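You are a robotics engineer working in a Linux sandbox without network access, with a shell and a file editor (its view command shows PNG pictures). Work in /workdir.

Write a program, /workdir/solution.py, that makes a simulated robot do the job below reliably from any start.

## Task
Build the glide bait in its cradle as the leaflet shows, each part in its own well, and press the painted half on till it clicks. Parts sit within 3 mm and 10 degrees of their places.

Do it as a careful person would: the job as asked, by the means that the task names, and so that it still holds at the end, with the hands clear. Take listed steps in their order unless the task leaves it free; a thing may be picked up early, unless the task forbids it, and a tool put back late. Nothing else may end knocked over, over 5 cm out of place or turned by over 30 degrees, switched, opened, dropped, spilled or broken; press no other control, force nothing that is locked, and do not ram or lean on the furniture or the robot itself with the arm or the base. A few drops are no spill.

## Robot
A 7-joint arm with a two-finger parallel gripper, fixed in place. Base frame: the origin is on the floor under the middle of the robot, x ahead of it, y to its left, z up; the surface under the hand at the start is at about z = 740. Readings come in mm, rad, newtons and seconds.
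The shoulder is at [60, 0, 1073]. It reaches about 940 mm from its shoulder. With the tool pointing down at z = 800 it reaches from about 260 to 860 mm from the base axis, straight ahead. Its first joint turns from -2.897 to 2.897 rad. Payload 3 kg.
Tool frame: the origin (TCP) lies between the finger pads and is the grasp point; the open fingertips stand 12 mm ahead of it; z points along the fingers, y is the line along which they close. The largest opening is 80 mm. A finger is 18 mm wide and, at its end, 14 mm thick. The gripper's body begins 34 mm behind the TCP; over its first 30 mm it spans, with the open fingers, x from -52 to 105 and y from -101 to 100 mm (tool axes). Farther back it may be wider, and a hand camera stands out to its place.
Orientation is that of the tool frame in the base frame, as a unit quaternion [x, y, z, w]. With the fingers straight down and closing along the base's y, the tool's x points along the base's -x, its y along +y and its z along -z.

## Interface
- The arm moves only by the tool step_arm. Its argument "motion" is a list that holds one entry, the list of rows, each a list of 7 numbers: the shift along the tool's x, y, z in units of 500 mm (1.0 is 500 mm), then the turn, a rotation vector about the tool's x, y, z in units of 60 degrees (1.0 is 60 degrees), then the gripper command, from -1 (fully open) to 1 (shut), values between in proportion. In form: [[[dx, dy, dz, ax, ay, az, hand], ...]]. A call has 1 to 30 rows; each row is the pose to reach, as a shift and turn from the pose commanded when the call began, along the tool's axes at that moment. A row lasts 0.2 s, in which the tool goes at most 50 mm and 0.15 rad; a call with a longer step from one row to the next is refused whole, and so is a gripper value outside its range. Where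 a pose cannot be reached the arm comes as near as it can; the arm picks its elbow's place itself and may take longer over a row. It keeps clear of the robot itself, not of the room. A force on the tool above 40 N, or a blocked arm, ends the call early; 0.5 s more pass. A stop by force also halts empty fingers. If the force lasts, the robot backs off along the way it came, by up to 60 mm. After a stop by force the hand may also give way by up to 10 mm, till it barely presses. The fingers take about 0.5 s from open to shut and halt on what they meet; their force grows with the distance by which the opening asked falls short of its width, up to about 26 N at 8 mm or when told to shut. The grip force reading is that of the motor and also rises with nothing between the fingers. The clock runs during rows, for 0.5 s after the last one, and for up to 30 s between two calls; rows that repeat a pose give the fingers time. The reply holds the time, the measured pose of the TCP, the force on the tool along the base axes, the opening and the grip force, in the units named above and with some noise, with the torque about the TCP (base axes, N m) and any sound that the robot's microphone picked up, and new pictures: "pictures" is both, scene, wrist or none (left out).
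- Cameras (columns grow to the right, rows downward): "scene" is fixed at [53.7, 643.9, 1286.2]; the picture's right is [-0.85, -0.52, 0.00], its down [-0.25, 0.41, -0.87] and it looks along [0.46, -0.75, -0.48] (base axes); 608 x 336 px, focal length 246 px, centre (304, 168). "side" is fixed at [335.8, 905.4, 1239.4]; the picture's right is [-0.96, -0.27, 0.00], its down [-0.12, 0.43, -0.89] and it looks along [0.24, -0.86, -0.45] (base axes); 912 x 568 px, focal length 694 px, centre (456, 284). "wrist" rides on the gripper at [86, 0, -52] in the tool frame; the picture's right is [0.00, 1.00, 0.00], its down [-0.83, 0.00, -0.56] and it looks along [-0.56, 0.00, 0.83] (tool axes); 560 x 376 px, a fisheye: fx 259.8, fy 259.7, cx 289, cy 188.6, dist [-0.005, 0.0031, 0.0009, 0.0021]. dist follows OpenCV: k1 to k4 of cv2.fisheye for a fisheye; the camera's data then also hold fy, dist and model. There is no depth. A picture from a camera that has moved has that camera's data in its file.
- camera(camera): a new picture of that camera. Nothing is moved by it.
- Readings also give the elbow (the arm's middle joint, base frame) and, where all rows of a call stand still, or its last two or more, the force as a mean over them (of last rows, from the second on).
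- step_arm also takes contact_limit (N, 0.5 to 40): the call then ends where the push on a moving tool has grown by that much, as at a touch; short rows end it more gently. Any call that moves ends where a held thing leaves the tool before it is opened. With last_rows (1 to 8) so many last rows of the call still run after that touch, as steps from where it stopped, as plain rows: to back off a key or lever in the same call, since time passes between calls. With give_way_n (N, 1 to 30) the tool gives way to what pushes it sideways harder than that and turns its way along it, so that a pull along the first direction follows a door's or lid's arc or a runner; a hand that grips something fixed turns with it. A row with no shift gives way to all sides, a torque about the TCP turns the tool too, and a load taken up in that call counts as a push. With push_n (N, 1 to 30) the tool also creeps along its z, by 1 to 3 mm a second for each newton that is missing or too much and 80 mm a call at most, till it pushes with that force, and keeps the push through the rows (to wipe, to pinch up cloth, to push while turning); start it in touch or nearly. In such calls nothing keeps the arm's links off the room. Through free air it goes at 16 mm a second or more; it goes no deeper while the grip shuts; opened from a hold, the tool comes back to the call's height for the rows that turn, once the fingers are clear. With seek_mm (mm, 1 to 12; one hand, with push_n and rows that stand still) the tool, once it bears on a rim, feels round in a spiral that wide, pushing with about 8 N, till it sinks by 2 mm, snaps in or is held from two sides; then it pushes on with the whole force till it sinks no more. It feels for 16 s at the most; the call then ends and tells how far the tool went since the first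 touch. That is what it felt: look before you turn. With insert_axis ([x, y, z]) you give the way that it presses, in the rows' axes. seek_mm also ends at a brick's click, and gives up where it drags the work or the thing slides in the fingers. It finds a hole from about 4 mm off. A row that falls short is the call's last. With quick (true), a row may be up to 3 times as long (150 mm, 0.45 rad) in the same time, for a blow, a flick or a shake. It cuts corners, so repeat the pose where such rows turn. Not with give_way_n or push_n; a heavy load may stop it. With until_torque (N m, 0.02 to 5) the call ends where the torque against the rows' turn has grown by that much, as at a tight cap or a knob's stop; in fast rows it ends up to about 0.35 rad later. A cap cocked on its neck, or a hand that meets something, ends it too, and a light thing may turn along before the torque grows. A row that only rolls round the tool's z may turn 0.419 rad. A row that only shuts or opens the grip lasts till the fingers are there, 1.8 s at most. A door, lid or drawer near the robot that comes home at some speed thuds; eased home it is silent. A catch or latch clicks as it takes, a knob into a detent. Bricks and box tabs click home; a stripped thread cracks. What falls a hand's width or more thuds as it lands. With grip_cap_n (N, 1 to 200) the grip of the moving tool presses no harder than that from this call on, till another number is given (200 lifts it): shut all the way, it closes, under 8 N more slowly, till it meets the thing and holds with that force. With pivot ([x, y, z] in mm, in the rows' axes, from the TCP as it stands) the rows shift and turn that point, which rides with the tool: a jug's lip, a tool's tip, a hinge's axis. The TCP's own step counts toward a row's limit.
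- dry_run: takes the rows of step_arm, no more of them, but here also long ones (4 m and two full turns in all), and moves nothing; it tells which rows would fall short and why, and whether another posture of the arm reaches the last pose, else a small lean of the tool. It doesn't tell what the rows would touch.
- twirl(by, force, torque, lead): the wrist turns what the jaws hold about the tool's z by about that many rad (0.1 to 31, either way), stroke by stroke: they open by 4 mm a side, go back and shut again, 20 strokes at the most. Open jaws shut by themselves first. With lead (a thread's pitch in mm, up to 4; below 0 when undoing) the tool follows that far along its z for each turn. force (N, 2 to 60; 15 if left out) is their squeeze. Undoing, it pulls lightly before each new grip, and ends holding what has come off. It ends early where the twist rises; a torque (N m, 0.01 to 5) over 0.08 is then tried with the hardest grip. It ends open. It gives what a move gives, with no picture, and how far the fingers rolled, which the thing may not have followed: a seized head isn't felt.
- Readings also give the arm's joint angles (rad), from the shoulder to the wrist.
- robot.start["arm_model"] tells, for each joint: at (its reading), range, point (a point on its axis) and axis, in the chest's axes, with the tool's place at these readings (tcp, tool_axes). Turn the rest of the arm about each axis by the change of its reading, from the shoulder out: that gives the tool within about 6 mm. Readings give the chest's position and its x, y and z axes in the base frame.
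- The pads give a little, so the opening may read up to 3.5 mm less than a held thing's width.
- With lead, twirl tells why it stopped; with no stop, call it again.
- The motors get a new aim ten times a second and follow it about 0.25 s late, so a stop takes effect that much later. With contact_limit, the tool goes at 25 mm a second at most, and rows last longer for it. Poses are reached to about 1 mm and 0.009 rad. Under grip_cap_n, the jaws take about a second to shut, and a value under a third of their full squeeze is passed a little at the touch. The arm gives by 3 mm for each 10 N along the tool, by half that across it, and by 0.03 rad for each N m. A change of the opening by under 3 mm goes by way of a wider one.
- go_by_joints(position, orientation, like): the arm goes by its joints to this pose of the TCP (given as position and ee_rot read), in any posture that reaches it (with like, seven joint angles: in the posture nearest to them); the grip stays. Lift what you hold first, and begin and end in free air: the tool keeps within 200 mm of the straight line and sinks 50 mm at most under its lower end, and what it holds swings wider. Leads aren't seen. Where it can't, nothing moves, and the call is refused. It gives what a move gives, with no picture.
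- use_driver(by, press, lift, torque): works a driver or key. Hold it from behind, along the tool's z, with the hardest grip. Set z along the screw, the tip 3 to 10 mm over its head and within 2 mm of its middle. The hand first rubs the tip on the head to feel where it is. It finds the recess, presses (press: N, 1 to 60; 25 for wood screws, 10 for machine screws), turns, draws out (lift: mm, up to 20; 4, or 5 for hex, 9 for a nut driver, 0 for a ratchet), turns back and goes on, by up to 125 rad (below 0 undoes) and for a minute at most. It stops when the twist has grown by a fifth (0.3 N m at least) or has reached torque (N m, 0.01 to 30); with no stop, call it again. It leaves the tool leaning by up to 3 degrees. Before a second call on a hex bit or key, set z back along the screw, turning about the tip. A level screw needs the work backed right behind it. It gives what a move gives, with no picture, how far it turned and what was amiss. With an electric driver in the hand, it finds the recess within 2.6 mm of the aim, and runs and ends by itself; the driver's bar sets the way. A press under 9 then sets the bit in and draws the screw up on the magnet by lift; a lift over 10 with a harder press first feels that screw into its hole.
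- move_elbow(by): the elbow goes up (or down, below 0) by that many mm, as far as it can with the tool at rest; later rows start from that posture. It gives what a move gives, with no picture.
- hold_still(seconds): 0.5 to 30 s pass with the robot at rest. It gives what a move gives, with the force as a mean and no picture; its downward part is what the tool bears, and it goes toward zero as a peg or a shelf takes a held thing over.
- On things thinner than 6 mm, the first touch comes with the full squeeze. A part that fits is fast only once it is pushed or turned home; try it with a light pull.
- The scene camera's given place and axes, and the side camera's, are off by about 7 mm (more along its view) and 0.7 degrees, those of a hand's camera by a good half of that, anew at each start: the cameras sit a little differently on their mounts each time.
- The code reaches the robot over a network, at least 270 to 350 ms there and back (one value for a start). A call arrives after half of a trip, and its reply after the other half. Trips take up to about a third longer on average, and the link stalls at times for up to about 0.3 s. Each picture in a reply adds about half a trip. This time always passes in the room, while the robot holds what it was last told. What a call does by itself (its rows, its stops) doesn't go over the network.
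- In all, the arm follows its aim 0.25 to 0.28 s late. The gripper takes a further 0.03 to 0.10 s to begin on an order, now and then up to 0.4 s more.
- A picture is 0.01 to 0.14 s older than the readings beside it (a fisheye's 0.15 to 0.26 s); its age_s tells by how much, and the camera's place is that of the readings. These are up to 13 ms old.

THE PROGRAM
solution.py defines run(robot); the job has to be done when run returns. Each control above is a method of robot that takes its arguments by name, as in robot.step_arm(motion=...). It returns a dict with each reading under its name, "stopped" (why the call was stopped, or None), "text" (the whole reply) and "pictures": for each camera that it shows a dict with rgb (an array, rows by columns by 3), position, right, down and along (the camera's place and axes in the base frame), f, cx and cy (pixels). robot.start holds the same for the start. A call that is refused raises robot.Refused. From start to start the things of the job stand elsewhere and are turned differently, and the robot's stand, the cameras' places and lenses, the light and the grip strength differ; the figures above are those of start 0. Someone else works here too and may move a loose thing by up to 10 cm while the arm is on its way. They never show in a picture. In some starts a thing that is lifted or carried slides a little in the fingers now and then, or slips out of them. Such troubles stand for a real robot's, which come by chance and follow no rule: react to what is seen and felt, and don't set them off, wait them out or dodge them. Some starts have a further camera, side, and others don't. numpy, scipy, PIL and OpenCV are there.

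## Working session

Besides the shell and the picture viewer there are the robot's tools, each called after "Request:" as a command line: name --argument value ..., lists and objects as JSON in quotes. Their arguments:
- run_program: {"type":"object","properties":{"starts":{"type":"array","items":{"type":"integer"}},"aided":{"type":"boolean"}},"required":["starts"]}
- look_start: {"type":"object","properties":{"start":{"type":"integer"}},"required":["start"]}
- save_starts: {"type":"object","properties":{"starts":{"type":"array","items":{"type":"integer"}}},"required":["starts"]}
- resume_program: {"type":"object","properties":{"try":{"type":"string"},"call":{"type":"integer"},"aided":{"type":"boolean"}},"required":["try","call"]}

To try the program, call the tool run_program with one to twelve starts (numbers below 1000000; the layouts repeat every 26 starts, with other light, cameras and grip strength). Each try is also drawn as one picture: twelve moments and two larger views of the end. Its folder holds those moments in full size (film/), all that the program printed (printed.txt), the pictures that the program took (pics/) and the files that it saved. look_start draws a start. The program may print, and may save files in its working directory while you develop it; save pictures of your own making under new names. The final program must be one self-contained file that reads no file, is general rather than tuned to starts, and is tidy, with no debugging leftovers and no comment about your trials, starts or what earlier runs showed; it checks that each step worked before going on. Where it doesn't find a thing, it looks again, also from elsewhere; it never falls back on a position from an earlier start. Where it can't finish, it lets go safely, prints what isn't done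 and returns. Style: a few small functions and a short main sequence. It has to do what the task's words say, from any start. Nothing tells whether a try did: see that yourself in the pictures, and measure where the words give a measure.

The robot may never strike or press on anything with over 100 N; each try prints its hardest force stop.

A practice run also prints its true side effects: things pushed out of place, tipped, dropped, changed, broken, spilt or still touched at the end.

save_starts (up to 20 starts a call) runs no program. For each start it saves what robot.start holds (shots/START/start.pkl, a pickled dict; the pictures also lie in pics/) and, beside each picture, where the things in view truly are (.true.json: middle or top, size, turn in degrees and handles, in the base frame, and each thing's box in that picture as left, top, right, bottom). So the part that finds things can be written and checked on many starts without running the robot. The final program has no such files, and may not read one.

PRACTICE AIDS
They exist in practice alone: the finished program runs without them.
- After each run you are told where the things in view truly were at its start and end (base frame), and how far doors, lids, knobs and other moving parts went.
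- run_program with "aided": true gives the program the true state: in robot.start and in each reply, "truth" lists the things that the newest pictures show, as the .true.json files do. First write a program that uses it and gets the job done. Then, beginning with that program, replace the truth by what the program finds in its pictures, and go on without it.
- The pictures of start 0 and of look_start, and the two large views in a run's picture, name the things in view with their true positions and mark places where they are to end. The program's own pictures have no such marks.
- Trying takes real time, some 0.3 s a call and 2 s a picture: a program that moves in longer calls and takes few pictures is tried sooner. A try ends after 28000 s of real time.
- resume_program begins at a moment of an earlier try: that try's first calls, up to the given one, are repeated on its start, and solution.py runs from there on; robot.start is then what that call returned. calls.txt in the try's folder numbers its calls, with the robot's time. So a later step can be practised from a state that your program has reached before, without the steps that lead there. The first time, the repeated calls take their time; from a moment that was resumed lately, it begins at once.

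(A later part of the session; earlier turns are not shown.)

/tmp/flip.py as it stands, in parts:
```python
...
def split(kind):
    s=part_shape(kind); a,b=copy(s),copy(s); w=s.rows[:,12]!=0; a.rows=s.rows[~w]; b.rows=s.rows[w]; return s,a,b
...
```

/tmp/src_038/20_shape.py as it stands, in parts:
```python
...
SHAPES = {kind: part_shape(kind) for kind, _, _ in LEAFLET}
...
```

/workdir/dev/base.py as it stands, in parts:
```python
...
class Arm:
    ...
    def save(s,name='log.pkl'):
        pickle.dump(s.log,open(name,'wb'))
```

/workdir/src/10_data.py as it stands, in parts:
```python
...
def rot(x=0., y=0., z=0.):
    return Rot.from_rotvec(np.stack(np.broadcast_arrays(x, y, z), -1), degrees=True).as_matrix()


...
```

Request:
run_program --starts '[168,169,170,171,172,173,174,175,176,177]'

```text
start 168: the program ran to its end; ended at 1222 s after 374 calls; force stops 0; side effects: none; picture: runs/039_start168/film.png
truly, at the start (base frame, mm): lower bait half middle [503.0, 502.0, 765.0], turned -45.0 degrees; grey lead weight middle [692.0, 182.0, 758.0], turned -44.0 degrees; grey lead weight middle [775.0, 443.0, 749.0], turned 125.0 degrees; grey lead weight middle [597.0, 283.0, 758.0], turned -110.0 degrees; grey lead weight middle [627.0, 375.0, 758.0], turned -146.0 degrees; brass rattle middle [798.0, 353.0, 758.0], turned 137.0 degrees; brass rattle middle [733.0, 198.0, 749.0], turned -105.0 degrees; brass rattle middle [694.0, 141.0, 746.0], turned -135.0 degrees; blue dowel middle [819.0, 199.0, 749.0], turned -137.0 degrees; blue dowel middle [589.0, 172.0, 749.0], turned 49.0 degrees; short hook hanger middle [700.0, 267.0, 754.0], turned -89.0 degrees; short hook hanger middle [760.0, 232.0, 750.0], turned 77.0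 degrees; long line tie middle [730.0, 302.0, 758.0], turned -28.0 degrees; green back fin middle [236.0, 588.0, 754.0], turned 125.0 degrees; yellow back fin middle [161.0, 796.0, 745.0], turned -27.0 degrees; red belly fin middle [252.0, 726.0, 754.0], turned 18.0 degrees
truly, at the end (base frame, mm): lower bait half middle [430.0, 429.0, 771.0], turned -45.0 degrees; grey lead weight middle [406.0, 434.0, 780.0], turned 35.0 degrees; grey lead weight middle [435.0, 406.0, 780.0], turned 121.0 degrees; grey lead weight middle [364.0, 478.0, 780.0], turned -88.0 degrees; grey lead weight middle [391.0, 448.0, 780.0], turned -104.0 degrees; brass rattle middle [434.0, 434.0, 780.0], turned 126.0 degrees; brass rattle middle [458.0, 401.0, 780.0], turned -33.0 degrees; brass rattle middle [391.0, 477.0, 780.0], turned 72.0 degrees; blue dowel middle [484.0, 371.0, 780.0], turned -62.0 degrees; blue dowel middle [360.0, 499.0, 780.0], turned 92.0 degrees; short hook hanger middle [367.0, 452.0, 780.0], turned -45.0 degrees; short hook hanger middle [409.0, 410.0, 780.0], turned -45.0 degrees; long line tie middle [332.0, 523.0, 780.0], turned -45.0 degrees; green back fin middle [430.0, 477.0, 779.0], turned -45.0 degrees; yellow back fin middle [473.0, 426.0, 779.0], turned -45.0 degrees; red belly fin middle [459.0, 364.0, 779.0], turned -45.0 degrees
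Done: the glide bait is built and has clicked shut.

start 169: the program ran to its end; ended at 994 s after 344 calls; force stops 0; side effects: none; picture: runs/039_start169/film.png
truly, at the start (base frame, mm): lower bait half middle [661.0, -1.0, 765.0], turned -90.0 degrees; grey lead weight middle [617.0, -449.0, 749.0], turned -18.0 degrees; grey lead weight middle [600.0, -232.0, 758.0], turned 11.0 degrees; grey lead weight middle [774.0, -177.0, 758.0], turned -44.0 degrees; grey lead weight middle [727.0, -419.0, 749.0], turned -2.0 degrees; brass rattle middle [723.0, -456.0, 749.0], turned 99.0 degrees; brass rattle middle [515.0, -363.0, 758.0], turned -85.0 degrees; brass rattle middle [638.0, -393.0, 749.0], turned -177.0 degrees; blue dowel middle [693.0, -176.0, 758.0], turned 125.0 degrees; blue dowel middle [683.0, -436.0, 749.0], turned 63.0 degrees; short hook hanger middle [536.0, -209.0, 754.0], turned -51.0 degrees; short hook hanger middle [498.0, -215.0, 749.0], turned 8.0 degrees; long line tie middle [493.0, -328.0, 751.0], turned -2.0 degrees; green back fin middle [697.0, 175.0, 754.0], turned -173.0 degrees; yellow back fin middle [545.0, 215.0, 754.0], turned 8.0 degrees; red belly fin middle [683.0, 234.0, 754.0], turned 180.0 degrees
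truly, at the end (base frame, mm): lower bait half middle [558.0, 0.0, 771.0], turned -90.0 degrees; grey lead weight middle [545.0, -20.0, 780.0], turned 56.0 degrees; grey lead weight middle [547.0, 81.0, 780.0], turned 74.0 degrees; grey lead weight middle [545.0, 40.0, 780.0], turned 39.0 degrees; grey lead weight middle [545.0, 20.0, 780.0], turned 64.0 degrees; brass rattle middle [565.0, 60.0, 780.0], turned 106.0 degrees; brass rattle middle [557.0, -40.0, 780.0], turned -45.0 degrees; brass rattle middle [565.0, 1.0, 780.0], turned -135.0 degrees; blue dowel middle [559.0, 98.0, 780.0], turned 162.0 degrees; blue dowel middle [555.0, -80.0, 780.0], turned 165.0 degrees; short hook hanger middle [530.0, 60.0, 780.0], turned -90.0 degrees; short hook hanger middle [530.0, 1.0, 780.0], turned -90.0 degrees; long line tie middle [556.0, 134.0, 780.0], turned -90.0 degrees; green back fin middle [593.0, 34.0, 779.0], turned -90.0 degrees; yellow back fin middle [587.0, -33.0, 779.0], turned -90.0 degrees; red belly fin middle [532.0, -67.0, 779.0], turned -90.0 degrees
rattle: it does not show between the fingers
Done: the glide bait is built and has clicked shut.

start 170: the program ran to its end; ended at 1205 s after 412 calls; force stops 0; side effects: none; picture: runs/039_start170/film.png
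truly, at the start (base frame, mm): lower bait half middle [661.0, 99.0, 765.0], turned -90.0 degrees; grey lead weight middle [546.0, -299.0, 749.0], turned 32.0 degrees; grey lead weight middle [724.0, -102.0, 758.0], turned 173.0 degrees; grey lead weight middle [647.0, -238.0, 758.0], turned 9.0 degrees; grey lead weight middle [601.0, -185.0, 758.0], turned -139.0 degrees; brass rattle middle [642.0, -95.0, 758.0], turned -53.0 degrees; brass rattle middle [646.0, -288.0, 746.0], turned -176.0 degrees; brass rattle middle [513.0, -87.0, 758.0], turned 135.0 degrees; blue dowel middle [548.0, -94.0, 758.0], turned 4.0 degrees; blue dowel middle [766.0, -347.0, 749.0], turned -12.0 degrees; short hook hanger middle [786.0, -128.0, 754.0], turned 130.0 degrees; short hook hanger middle [495.0, -212.0, 749.0], turned 161.0 degrees; long line tie middle [636.0, -372.0, 749.0], turned 120.0 degrees; green back fin middle [676.0, 308.0, 754.0], turned -29.0 degrees; yellow back fin middle [525.0, 312.0, 754.0], turned 29.0 degrees; red belly fin middle [734.0, 449.0, 754.0], turned 70.0 degrees
truly, at the end (base frame, mm): lower bait half middle [558.0, 100.0, 771.0], turned -90.0 degrees; grey lead weight middle [545.0, 80.0, 780.0], turned 104.0 degrees; grey lead weight middle [544.0, 121.0, 780.0], turned 42.0 degrees; grey lead weight middle [545.0, 140.0, 780.0], turned 65.0 degrees; grey lead weight middle [547.0, 181.0, 780.0], turned -75.0 degrees; brass rattle middle [564.0, 100.0, 780.0], turned 15.0 degrees; brass rattle middle [564.0, 160.0, 780.0], turned -134.0 degrees; brass rattle middle [557.0, 60.0, 780.0], turned -164.0 degrees; blue dowel middle [554.0, 20.0, 780.0], turned 45.0 degrees; blue dowel middle [559.0, 198.0, 780.0], turned 64.0 degrees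; short hook hanger middle [530.0, 101.0, 780.0], turned -90.0 degrees; short hook hanger middle [530.0, 160.0, 780.0], turned -90.0 degrees; long line tie middle [556.0, 234.0, 780.0], turned -90.0 degrees; green back fin middle [592.0, 133.0, 779.0], turned -90.0 degrees; yellow back fin middle [586.0, 67.0, 779.0], turned -90.0 degrees; red belly fin middle [531.0, 33.0, 779.0], turned -90.0 degrees
weight: stopped in row 19: the held thing left the tool; the commanded pose is now the measured one
Done: the glide bait is built and has clicked shut.

start 171: the program ran to its end; ended at 1084 s after 372 calls; force stops 1, the hardest at 40 N; side effects: none; picture: runs/039_start171/film.png
truly, at the start (base frame, mm): lower bait half middle [661.0, 199.0, 765.0], turned -90.0 degrees; grey lead weight middle [623.0, -231.0, 749.0], turned -154.0 degrees; grey lead weight middle [642.0, -77.0, 758.0], turned -41.0 degrees; grey lead weight middle [727.0, -131.0, 758.0], turned 145.0 degrees; grey lead weight middle [786.0, -143.0, 758.0], turned 103.0 degrees; brass rattle middle [614.0, -149.0, 758.0], turned 144.0 degrees; brass rattle middle [607.0, -111.0, 758.0], turned 114.0 degrees; brass rattle middle [628.0, -185.0, 749.0], turned -7.0 degrees; blue dowel middle [662.0, 22.0, 758.0], turned -110.0 degrees; blue dowel middle [578.0, -10.0, 758.0], turned -39.0 degrees; short hook hanger middle [525.0, -92.0, 754.0], turned 65.0 degrees; short hook hanger middle [630.0, -304.0, 749.0], turned 157.0 degrees; long line tie middle [767.0, 2.0, 758.0], turned 73.0 degrees; green back fin middle [521.0, 425.0, 754.0], turned 163.0 degrees; yellow back fin middle [588.0, 412.0, 754.0], turned -83.0 degrees; red belly fin middle [768.0, 381.0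, 754.0], turned -101.0 degrees
truly, at the end (base frame, mm): lower bait half middle [557.0, 200.0, 771.0], turned -90.0 degrees; grey lead weight middle [544.0, 181.0, 780.0], turned -91.0 degrees; grey lead weight middle [545.0, 281.0, 780.0], turned 2.0 degrees; grey lead weight middle [543.0, 241.0, 780.0], turned -156.0 degrees; grey lead weight middle [543.0, 220.0, 780.0], turned 166.0 degrees; brass rattle middle [557.0, 161.0, 780.0], turned -155.0 degrees; brass rattle middle [563.0, 261.0, 780.0], turned 166.0 degrees; brass rattle middle [563.0, 201.0, 780.0], turned 8.0 degrees; blue dowel middle [557.0, 299.0, 780.0], turned -68.0 degrees; blue dowel middle [554.0, 120.0, 780.0], turned -15.0 degrees; short hook hanger middle [528.0, 261.0, 780.0], turned -90.0 degrees; short hook hanger middle [529.0, 201.0, 780.0], turned -90.0 degrees; long line tie middle [554.0, 335.0, 780.0], turned -90.0 degrees; green back fin middle [591.0, 234.0, 779.0], turned -90.0 degrees; yellow back fin middle [586.0, 167.0, 779.0], turned -90.0 degrees; red belly fin middle [531.0, 133.0, 779.0], turned -89.0 degrees
Done: the glide bait is built and has clicked shut.

start 172: the program ran to its end; ended at 1208 s after 395 calls; force stops 0; side effects: none; picture: runs/039_start172/film.png
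truly, at the start (base frame, mm): lower bait half middle [433.0, 573.0, 765.0], turned -45.0 degrees; grey lead weight middle [669.0, 253.0, 749.0], turned -43.0 degrees; grey lead weight middle [527.0, 242.0, 749.0], turned -106.0 degrees; grey lead weight middle [766.0, 395.0, 758.0], turned 76.0 degrees; grey lead weight middle [501.0, 274.0, 749.0], turned -114.0 degrees; brass rattle middle [637.0, 286.0, 758.0], turned -71.0 degrees; brass rattle middle [467.0, 313.0, 749.0], turned -169.0 degrees; brass rattle middle [547.0, 346.0, 758.0], turned 116.0 degrees; blue dowel middle [746.0, 288.0, 749.0], turned -175.0 degrees; blue dowel middle [625.0, 163.0, 749.0], turned 115.0 degrees; short hook hanger middle [796.0, 369.0, 749.0], turned 168.0 degrees; short hook hanger middle [635.0, 521.0, 754.0], turned 111.0 degrees; long line tie middle [701.0, 231.0, 749.0], turned 63.0 degrees; green back fin middle [378.0, 787.0, 754.0], turned 126.0 degrees; yellow back fin middle [182.0, 667.0, 754.0], turned 134.0 degrees; red belly fin middle [124.0, 719.0, 754.0], turned -36.0 degrees
truly, at the end (base frame, mm): lower bait half middle [360.0, 501.0, 771.0], turned -45.0 degrees; grey lead weight middle [335.0, 506.0, 780.0], turned -30.0 degrees; grey lead weight middle [322.0, 520.0, 780.0], turned -60.0 degrees; grey lead weight middle [295.0, 550.0, 780.0], turned 132.0 degrees; grey lead weight middle [364.0, 478.0, 780.0], turned -109.0 degrees; brass rattle middle [387.0, 472.0, 780.0], turned -10.0 degrees; brass rattle middle [322.0, 548.0, 780.0], turned -147.0 degrees; brass rattle middle [364.0, 506.0, 780.0], turned 173.0 degrees; blue dowel middle [414.0, 442.0, 780.0], turned -90.0 degrees; blue dowel middle [290.0, 571.0, 780.0], turned 180.0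 degrees; short hook hanger middle [339.0, 481.0, 780.0], turned -45.0 degrees; short hook hanger middle [297.0, 524.0, 780.0], turned -45.0 degrees; long line tie middle [263.0, 595.0, 780.0], turned -46.0 degrees; green back fin middle [360.0, 549.0, 779.0], turned -45.0 degrees; yellow back fin middle [403.0, 497.0, 779.0], turned -46.0 degrees; red belly fin middle [388.0, 435.0, 779.0], turned -45.0 degrees
Done: the glide bait is built and has clicked shut.

start 173: the program ran to its end; ended at 1351 s after 489 calls; force stops 0; side effects: none; picture: runs/039_start173/film.png
truly, at the start (base frame, mm): lower bait half middle [711.0, 99.0, 765.0], turned -90.0 degrees; grey lead weight middle [639.0, -87.0, 758.0], turned -71.0 degrees; grey lead weight middle [818.0, -163.0, 758.0], turned 59.0 degrees; grey lead weight middle [763.0, -132.0, 758.0], turned -142.0 degrees; grey lead weight middle [820.0, -99.0, 758.0], turned 162.0 degrees; brass rattle middle [539.0, -171.0, 749.0], turned 92.0 degrees; brass rattle middle [704.0, -185.0, 758.0], turned 151.0 degrees; brass rattle middle [538.0, -236.0, 746.0], turned -90.0 degrees; blue dowel middle [586.0, -125.0, 758.0], turned -34.0 degrees; blue dowel middle [706.0, -128.0, 758.0], turned 119.0 degrees; short hook hanger middle [641.0, -186.0, 758.0], turned 180.0 degrees; short hook hanger middle [755.0, -217.0, 754.0], turned 49.0 degrees; long line tie middle [791.0, -315.0, 749.0], turned -133.0 degrees; green back fin middle [689.0, 384.0, 758.0], turned -78.0 degrees; yellow back fin middle [626.0, 431.0, 754.0], turned -92.0 degrees; red belly fin middle [781.0, 336.0, 758.0], turned 104.0 degrees
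truly, at the end (base frame, mm): lower bait half middle [608.0, 100.0, 771.0], turned -90.0 degrees; grey lead weight middle [595.0, 80.0, 780.0], turned -17.0 degrees; grey lead weight middle [594.0, 120.0, 780.0], turned -55.0 degrees; grey lead weight middle [595.0, 180.0, 780.0], turned -105.0 degrees; grey lead weight middle [594.0, 140.0, 780.0], turned -123.0 degrees; brass rattle middle [614.0, 100.0, 780.0], turned 165.0 degrees; brass rattle middle [607.0, 60.0, 780.0], turned -159.0 degrees; brass rattle middle [614.0, 161.0, 780.0], turned 105.0 degrees; blue dowel middle [605.0, 21.0, 780.0], turned 15.0 degrees; blue dowel middle [607.0, 198.0, 780.0], turned 135.0 degrees; short hook hanger middle [579.0, 161.0, 780.0], turned -90.0 degrees; short hook hanger middle [579.0, 101.0, 780.0], turned -90.0 degrees; long line tie middle [604.0, 234.0, 780.0], turned -90.0 degrees; green back fin middle [641.0, 134.0, 779.0], turned -90.0 degrees; yellow back fin middle [636.0, 68.0, 779.0], turned -89.0 degrees; red belly fin middle [582.0, 33.0, 779.0], turned -90.0 degrees
weight: stopped in row 11: the held thing left the tool; the commanded pose is now the measured one
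weight: it does not show between the fingers
Done: the glide bait is built and has clicked shut.

start 174: the program ran to its end; ended at 1390 s after 467 calls; force stops 0; side effects: none; picture: runs/039_start174/film.png
truly, at the start (base frame, mm): lower bait half middle [661.0, 49.0, 765.0], turned -90.0 degrees; grey lead weight middle [650.0, -270.0, 758.0], turned 16.0 degrees; grey lead weight middle [762.0, -218.0, 758.0], turned 7.0 degrees; grey lead weight middle [682.0, -246.0, 758.0], turned -120.0 degrees; grey lead weight middle [642.0, -363.0, 749.0], turned 93.0 degrees; brass rattle middle [597.0, -317.0, 758.0], turned -148.0 degrees; brass rattle middle [529.0, -202.0, 758.0], turned 117.0 degrees; brass rattle middle [773.0, -258.0, 758.0], turned 125.0 degrees; blue dowel middle [760.0, -350.0, 749.0], turned 73.0 degrees; short hook hanger middle [563.0, -143.0, 754.0], turned 133.0 degrees; short hook hanger middle [778.0, -142.0, 754.0], turned -112.0 degrees; long line tie middle [721.0, -363.0, 749.0], turned 125.0 degrees; green back fin middle [543.0, 340.0, 754.0], turned 142.0 degrees; yellow back fin middle [655.0, 482.0, 745.0], turned 81.0 degrees; red belly fin middle [748.0, 227.0, 754.0], turned 36.0 degrees; orange tail fin middle [509.0, 430.0, 745.0], turned -149.0 degrees
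truly, at the end (base frame, mm): lower bait half middle [558.0, 49.0, 771.0], turned -90.0 degrees; grey lead weight middle [545.0, 90.0, 780.0], turned 77.0 degrees; grey lead weight middle [545.0, 70.0, 780.0], turned 95.0 degrees; grey lead weight middle [547.0, 130.0, 780.0], turned -86.0 degrees; grey lead weight middle [546.0, 30.0, 780.0], turned -145.0 degrees; brass rattle middle [558.0, 10.0, 780.0], turned 45.0 degrees; brass rattle middle [565.0, 110.0, 780.0], turned -178.0 degrees; brass rattle middle [565.0, 50.0, 780.0], turned -138.0 degrees; blue dowel middle [559.0, 148.0, 780.0], turned 134.0 degrees; short hook hanger middle [530.0, 50.0, 780.0], turned -90.0 degrees; short hook hanger middle [531.0, 110.0, 780.0], turned -90.0 degrees; long line tie middle [556.0, 184.0, 780.0], turned -90.0 degrees; green back fin middle [593.0, 82.0, 779.0], turned -90.0 degrees; yellow back fin middle [587.0, 17.0, 779.0], turned -90.0 degrees; red belly fin middle [532.0, -18.0, 779.0], turned -90.0 degrees; orange tail fin middle [555.0, -94.0, 780.0], turned -89.0 degrees
weight: stopped in row 18: the held thing left the tool; the commanded pose is now the measured one
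rattle: stopped in row 18: the held thing left the tool; the commanded pose is now the measured one
rattle: stopped in row 17: the held thing left the tool; the commanded pose is now the measured one
dowel: it does not show between the fingers
Done: the glide bait is built and has clicked shut.

start 175: the program ran to its end; ended at 1197 s after 410 calls; force stops 0; side effects: none; picture: runs/039_start175/film.png
truly, at the start (base frame, mm): lower bait half middle [661.0, -51.0, 765.0], turned -90.0 degrees; grey lead weight middle [489.0, -269.0, 746.0], turned 88.0 degrees; grey lead weight middle [495.0, -409.0, 746.0], turned -92.0 degrees; grey lead weight middle [717.0, -265.0, 758.0], turned -95.0 degrees; grey lead weight middle [649.0, -334.0, 758.0], turned -57.0 degrees; brass rattle middle [649.0, -446.0, 749.0], turned 18.0 degrees; brass rattle middle [775.0, -410.0, 758.0], turned 85.0 degrees; brass rattle middle [570.0, -363.0, 758.0], turned 152.0 degrees; blue dowel middle [731.0, -465.0, 749.0], turned 92.0 degrees; blue dowel middle [776.0, -300.0, 758.0], turned 29.0 degrees; short hook hanger middle [547.0, -310.0, 754.0], turned -19.0 degrees; short hook hanger middle [541.0, -439.0, 752.0], turned 163.0 degrees; long line tie middle [578.0, -233.0, 758.0], turned 177.0 degrees; green back fin middle [757.0, 261.0, 754.0], turned -150.0 degrees; yellow back fin middle [632.0, 174.0, 758.0], turned -98.0 degrees; red belly fin middle [578.0, 216.0, 754.0], turned 96.0 degrees
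truly, at the end (base frame, mm): lower bait half middle [559.0, -50.0, 771.0], turned -90.0 degrees; grey lead weight middle [545.0, -30.0, 780.0], turned 165.0 degrees; grey lead weight middle [546.0, -70.0, 780.0], turned -89.0 degrees; grey lead weight middle [547.0, 30.0, 780.0], turned -71.0 degrees; grey lead weight middle [545.0, -10.0, 780.0], turned -3.0 degrees; brass rattle middle [565.0, -50.0, 780.0], turned 105.0 degrees; brass rattle middle [565.0, 10.0, 780.0], turned 85.0 degrees; brass rattle middle [558.0, -90.0, 780.0], turned -128.0 degrees; blue dowel middle [559.0, 48.0, 780.0], turned 165.0 degrees; blue dowel middle [556.0, -130.0, 780.0], turned 105.0 degrees; short hook hanger middle [530.0, 10.0, 780.0], turned -90.0 degrees; short hook hanger middle [531.0, -50.0, 780.0], turned 90.0 degrees; long line tie middle [556.0, 84.0, 780.0], turned -91.0 degrees; green back fin middle [593.0, -17.0, 779.0], turned -90.0 degrees; yellow back fin middle [587.0, -83.0, 779.0], turned -90.0 degrees; red belly fin middle [533.0, -117.0, 779.0], turned -89.0 degrees
Done: the glide bait is built and has clicked shut.

start 176: the program ran to its end; ended at 1169 s after 403 calls; force stops 0; side effects: none; picture: runs/039_start176/film.png
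truly, at the start (base frame, mm): lower bait half middle [661.0, 149.0, 765.0], turned -90.0 degrees; grey lead weight middle [590.0, -91.0, 758.0], turned -115.0 degrees; grey lead weight middle [650.0, -82.0, 758.0], turned 53.0 degrees; grey lead weight middle [584.0, -45.0, 758.0], turned 75.0 degrees; grey lead weight middle [520.0, -49.0, 758.0], turned 50.0 degrees; brass rattle middle [512.0, -138.0, 758.0], turned -145.0 degrees; brass rattle middle [557.0, -144.0, 758.0], turned -145.0 degrees; brass rattle middle [761.0, -292.0, 749.0], turned -78.0 degrees; blue dowel middle [612.0, 52.0, 758.0], turned -92.0 degrees; blue dowel middle [455.0, -67.0, 749.0], turned 135.0 degrees; short hook hanger middle [626.0, -300.0, 749.0], turned -58.0 degrees; short hook hanger middle [550.0, -203.0, 754.0], turned -60.0 degrees; long line tie middle [643.0, -241.0, 749.0], turned -172.0 degrees; green back fin middle [584.0, 587.0, 745.0], turned 27.0 degrees; yellow back fin middle [738.0, 548.0, 745.0], turned -33.0 degrees; red belly fin middle [766.0, 451.0, 754.0], turned 88.0 degrees
truly, at the end (base frame, mm): lower bait half middle [558.0, 150.0, 771.0], turned -90.0 degrees; grey lead weight middle [544.0, 170.0, 780.0], turned -95.0 degrees; grey lead weight middle [546.0, 230.0, 780.0], turned 94.0 degrees; grey lead weight middle [544.0, 130.0, 780.0], turned 77.0 degrees; grey lead weight middle [544.0, 190.0, 780.0], turned 78.0 degrees; brass rattle middle [564.0, 150.0, 780.0], turned -86.0 degrees; brass rattle middle [564.0, 210.0, 780.0], turned -142.0 degrees; brass rattle middle [557.0, 110.0, 780.0], turned 35.0 degrees; blue dowel middle [555.0, 70.0, 780.0], turned -15.0 degrees; blue dowel middle [558.0, 248.0, 780.0], turned 175.0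 degrees; short hook hanger middle [530.0, 150.0, 780.0], turned -90.0 degrees; short hook hanger middle [530.0, 210.0, 780.0], turned -90.0 degrees; long line tie middle [556.0, 285.0, 780.0], turned -90.0 degrees; green back fin middle [592.0, 183.0, 779.0], turned -90.0 degrees; yellow back fin middle [586.0, 117.0, 779.0], turned -90.0 degrees; red belly fin middle [531.0, 83.0, 779.0], turned -90.0 degrees
rattle: it does not show between the fingers
Done: the glide bait is built and has clicked shut.

start 177: the program ran to its end; ended at 1323 s after 442 calls; force stops 1, the hardest at 40 N; side effects: none; picture: runs/039_start177/film.png
truly, at the start (base frame, mm): lower bait half middle [433.0, 573.0, 765.0], turned -45.0 degrees; grey lead weight middle [566.0, 235.0, 758.0], turned -167.0 degrees; grey lead weight middle [617.0, 516.0, 758.0], turned 166.0 degrees; grey lead weight middle [684.0, 320.0, 758.0], turned -147.0 degrees; grey lead weight middle [761.0, 277.0, 749.0], turned 74.0 degrees; brass rattle middle [661.0, 207.0, 749.0], turned 52.0 degrees; brass rattle middle [750.0, 412.0, 758.0], turned 148.0 degrees; brass rattle middle [598.0, 325.0, 758.0], turned -21.0 degrees; blue dowel middle [533.0, 380.0, 758.0], turned -24.0 degrees; blue dowel middle [714.0, 513.0, 749.0], turned -93.0 degrees; short hook hanger middle [676.0, 480.0, 754.0], turned -9.0 degrees; short hook hanger middle [651.0, 257.0, 749.0], turned -95.0 degrees; long line tie middle [682.0, 396.0, 758.0], turned -57.0 degrees; green back fin middle [258.0, 677.0, 754.0], turned -110.0 degrees; yellow back fin middle [136.0, 773.0, 754.0], turned 4.0 degrees; red belly fin middle [198.0, 626.0, 754.0], turned 150.0 degrees
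truly, at the end (base frame, mm): lower bait half middle [359.0, 501.0, 771.0], turned -46.0 degrees; grey lead weight middle [321.0, 520.0, 780.0], turned -121.0 degrees; grey lead weight middle [295.0, 550.0, 780.0], turned -164.0 degrees; grey lead weight middle [335.0, 505.0, 780.0], turned -63.0 degrees; grey lead weight middle [363.0, 478.0, 780.0], turned 180.0 degrees; brass rattle middle [386.0, 472.0, 780.0], turned -176.0 degrees; brass rattle middle [321.0, 548.0, 780.0], turned 150.0 degrees; brass rattle middle [363.0, 505.0, 780.0], turned 78.0 degrees; blue dowel middle [413.0, 441.0, 780.0], turned 150.0 degrees; blue dowel middle [291.0, 571.0, 780.0], turned 148.0 degrees; short hook hanger middle [297.0, 524.0, 780.0], turned -46.0 degrees; short hook hanger middle [339.0, 481.0, 780.0], turned -46.0 degrees; long line tie middle [263.0, 595.0, 780.0], turned -46.0 degrees; green back fin middle [360.0, 548.0, 779.0], turned -46.0 degrees; yellow back fin middle [402.0, 497.0, 779.0], turned -46.0 degrees; red belly fin middle [387.0, 434.0, 779.0], turned -46.0 degrees
rattle: stopped in row 20: the held thing left the tool; the commanded pose is now the measured one
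dowel: the fingers did not close on it as planned
hanger: it does not show between the fingers
Done: the glide bait is built and has clicked shut.
```

```bash
cd /workdir; cmp solution.py runs/039_start168/solution.py && echo same; cp solution.py /tmp/final_039.py; python3 - <<'E'
from PIL import Image, ImageDraw
import glob
W=Image.new('RGB',(5*392,4*263))
for i,s in enumerate(range(168,178)):
    fs=sorted(glob.glob(f'runs/039_start{s}/pics/*wrist.png'),key=lambda p:int(p.split('/')[-1].split('_')[0]))
    for r,k in enumerate((-6,-8)):
        im=Image.open(fs[k]).resize((392,263)); ImageDraw.Draw(im).text((4,4),str(s),fill='white')
        W.paste(im,((i%5)*392,((i//5)*2+r)*263))
W.save('/tmp/end039w.png')
E
grep -n -i "open(\|truth\|pickle\|start [0-9]" solution.py
```

```text
same
```

View /tmp/end039w.png

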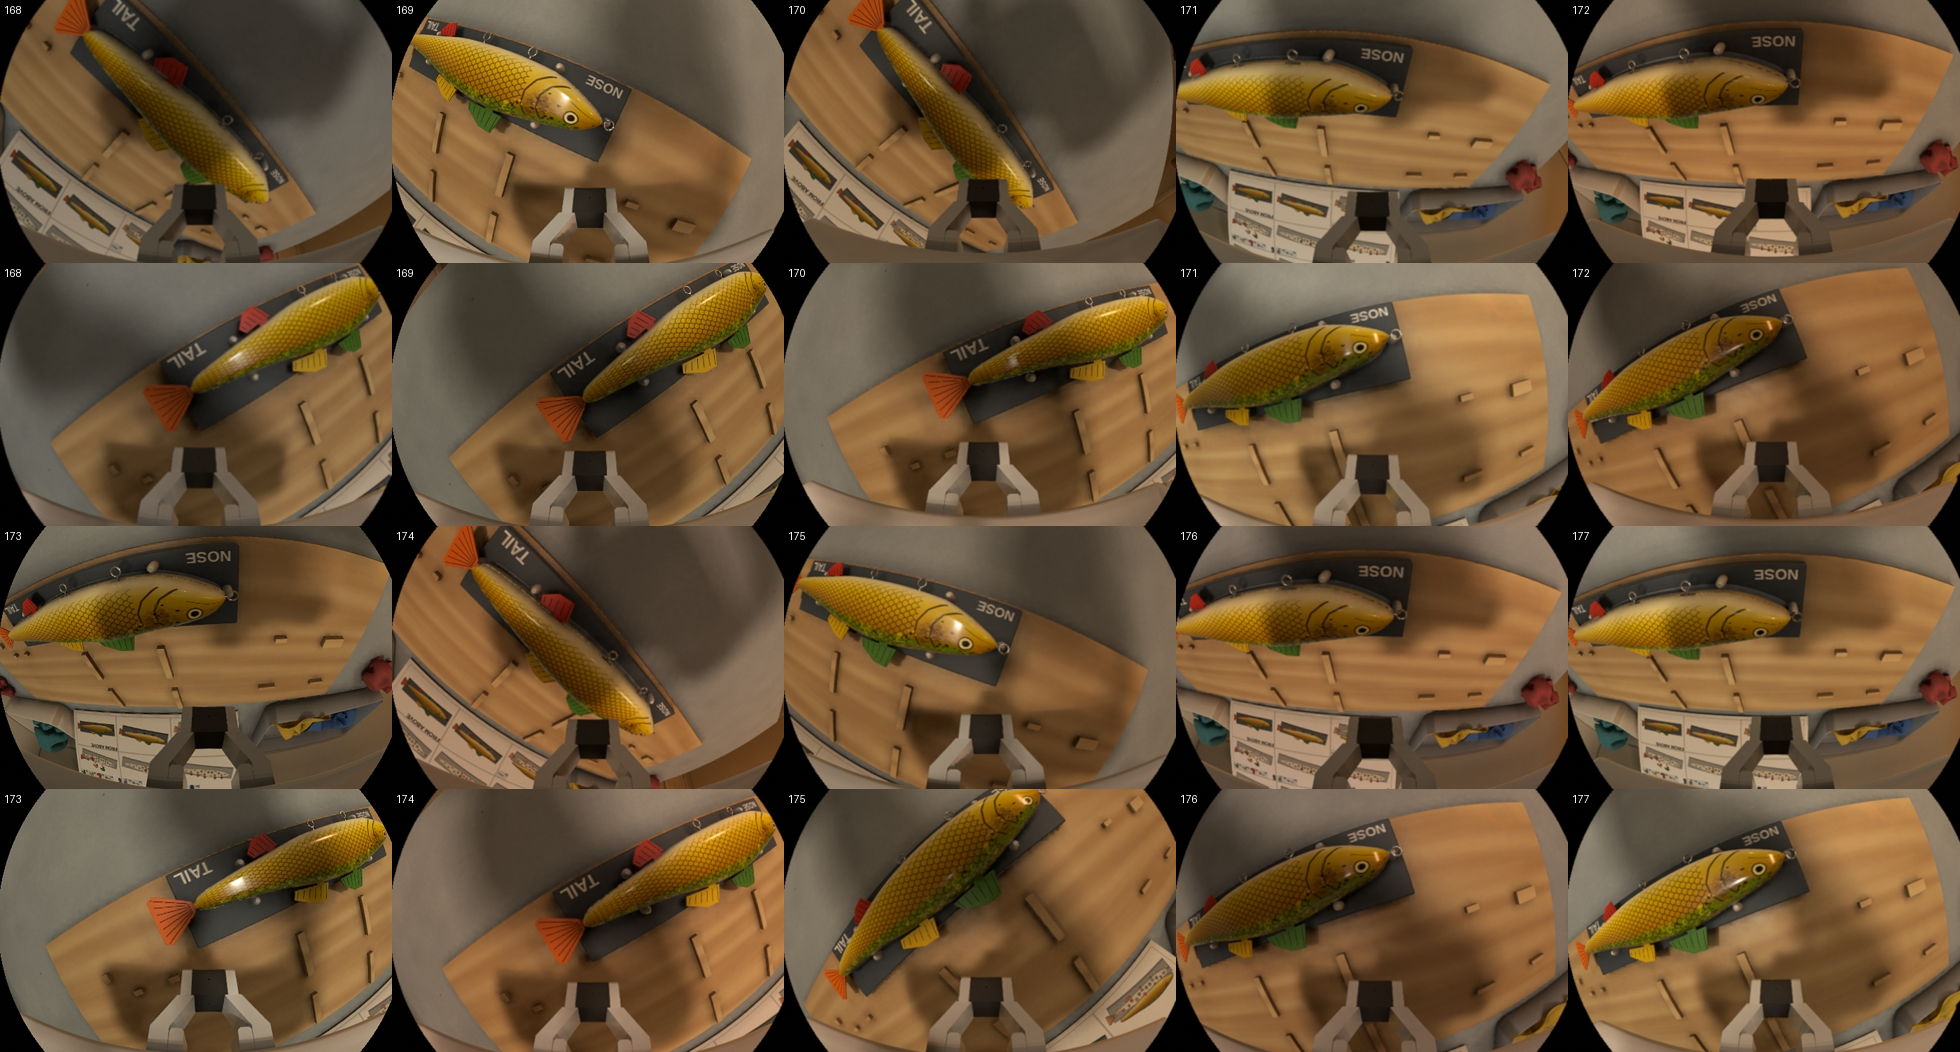

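```bash
cd /workdir; python3 - <<'E'
import numpy as np, solution as S
# lower half (x,y,turn); weights; rattles; dowels; hangers; tie; green; yellow; red
D={168:"430 429 -45|406 434 435 406 364 478 391 448|434 434 458 401 391 477|484 371 360 499|367 452 409 410|332 523|430 477|473 426|459 364",
169:"558 0 -90|545 -20 547 81 545 40 545 20|565 60 557 -40 565 1|559 98 555 -80|530 60 530 1|556 134|593 34|587 -33|532 -67",
170:"558 100 -90|545 80 544 121 545 140 547 181|564 100 564 160 557 60|554 20 559 198|530 101 530 160|556 234|592 133|586 67|531 33",
171:"557 200 -90|544 181 545 281 543 241 543 220|557 161 563 261 563 201|557 299 554 120|528 261 529 201|554 335|591 234|586 167|531 133",
172:"360 501 -45|335 506 322 520 295 550 364 478|387 472 322 548 364 506|414 442 290 571|339 481 297 524|263 595|360 549|403 497|388 435",
173:"608 100 -90|595 80 594 120 595 180 594 140|614 100 607 60 614 161|605 21 607 198|579 161 579 101|604 234|641 134|636 68|582 33",
174:"558 49 -90|545 90 545 70 547 130 546 30|558 10 565 110 565 50|559 148|530 50 531 110|556 184|593 82|587 17|532 -18",
175:"559 -50 -90|545 -30 546 -70 547 30 545 -10|565 -50 565 10 558 -90|559 48 556 -130|530 10 531 -50|556 84|593 -17|587 -83|533 -117",
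176:"558 150 -90|544 170 546 230 544 130 544 190|564 150 564 210 557 110|555 70 558 248|530 150 530 210|556 285|592 183|586 117|531 83",
177:"359 501 -46|321 520 295 550 335 505 363 478|386 472 321 548 363 505|413 441 291 571|297 524 339 481|263 595|360 548|402 497|387 434"}
K=["weight","rattle","dowel","hanger","tie","green fin","yellow fin","red fin"]
for s,t in D.items():
    g=[np.array(x.split(),float) for x in t.split('|')]; R=S.rot(z=g[0][2])[:2,:2]; worst=[]; used=set()
    for k,a in zip(K,g[1:]):
        P=S.SHAPES[k].points; c=(P.max(0)+P.min(0))[:2]/2
        W=np.array([w[1:] for w in S.LEAFLET if w[0]==k])+c
        for p in (a.reshape(-1,2)-g[0][:2])@R:
            d=np.linalg.norm(W-p,axis=1); worst.append((round(float(d.min()),1),k)); used.add((k,int(d.argmin())))
    print(s,max(worst),len(worst),len(used))
E
```

```text
168 (2.5, 'tie') 15 15
169 (2.7, 'green fin') 15 15
170 (2.2, 'weight') 15 15
171 (2.2, 'rattle') 15 15
172 (2.4, 'tie') 15 15
173 (1.4, 'rattle') 15 15
174 (2.5, 'tie') 14 14
175 (1.5, 'green fin') 15 15
176 (2.5, 'tie') 15 15
177 (1.3, 'yellow fin') 15 15
```

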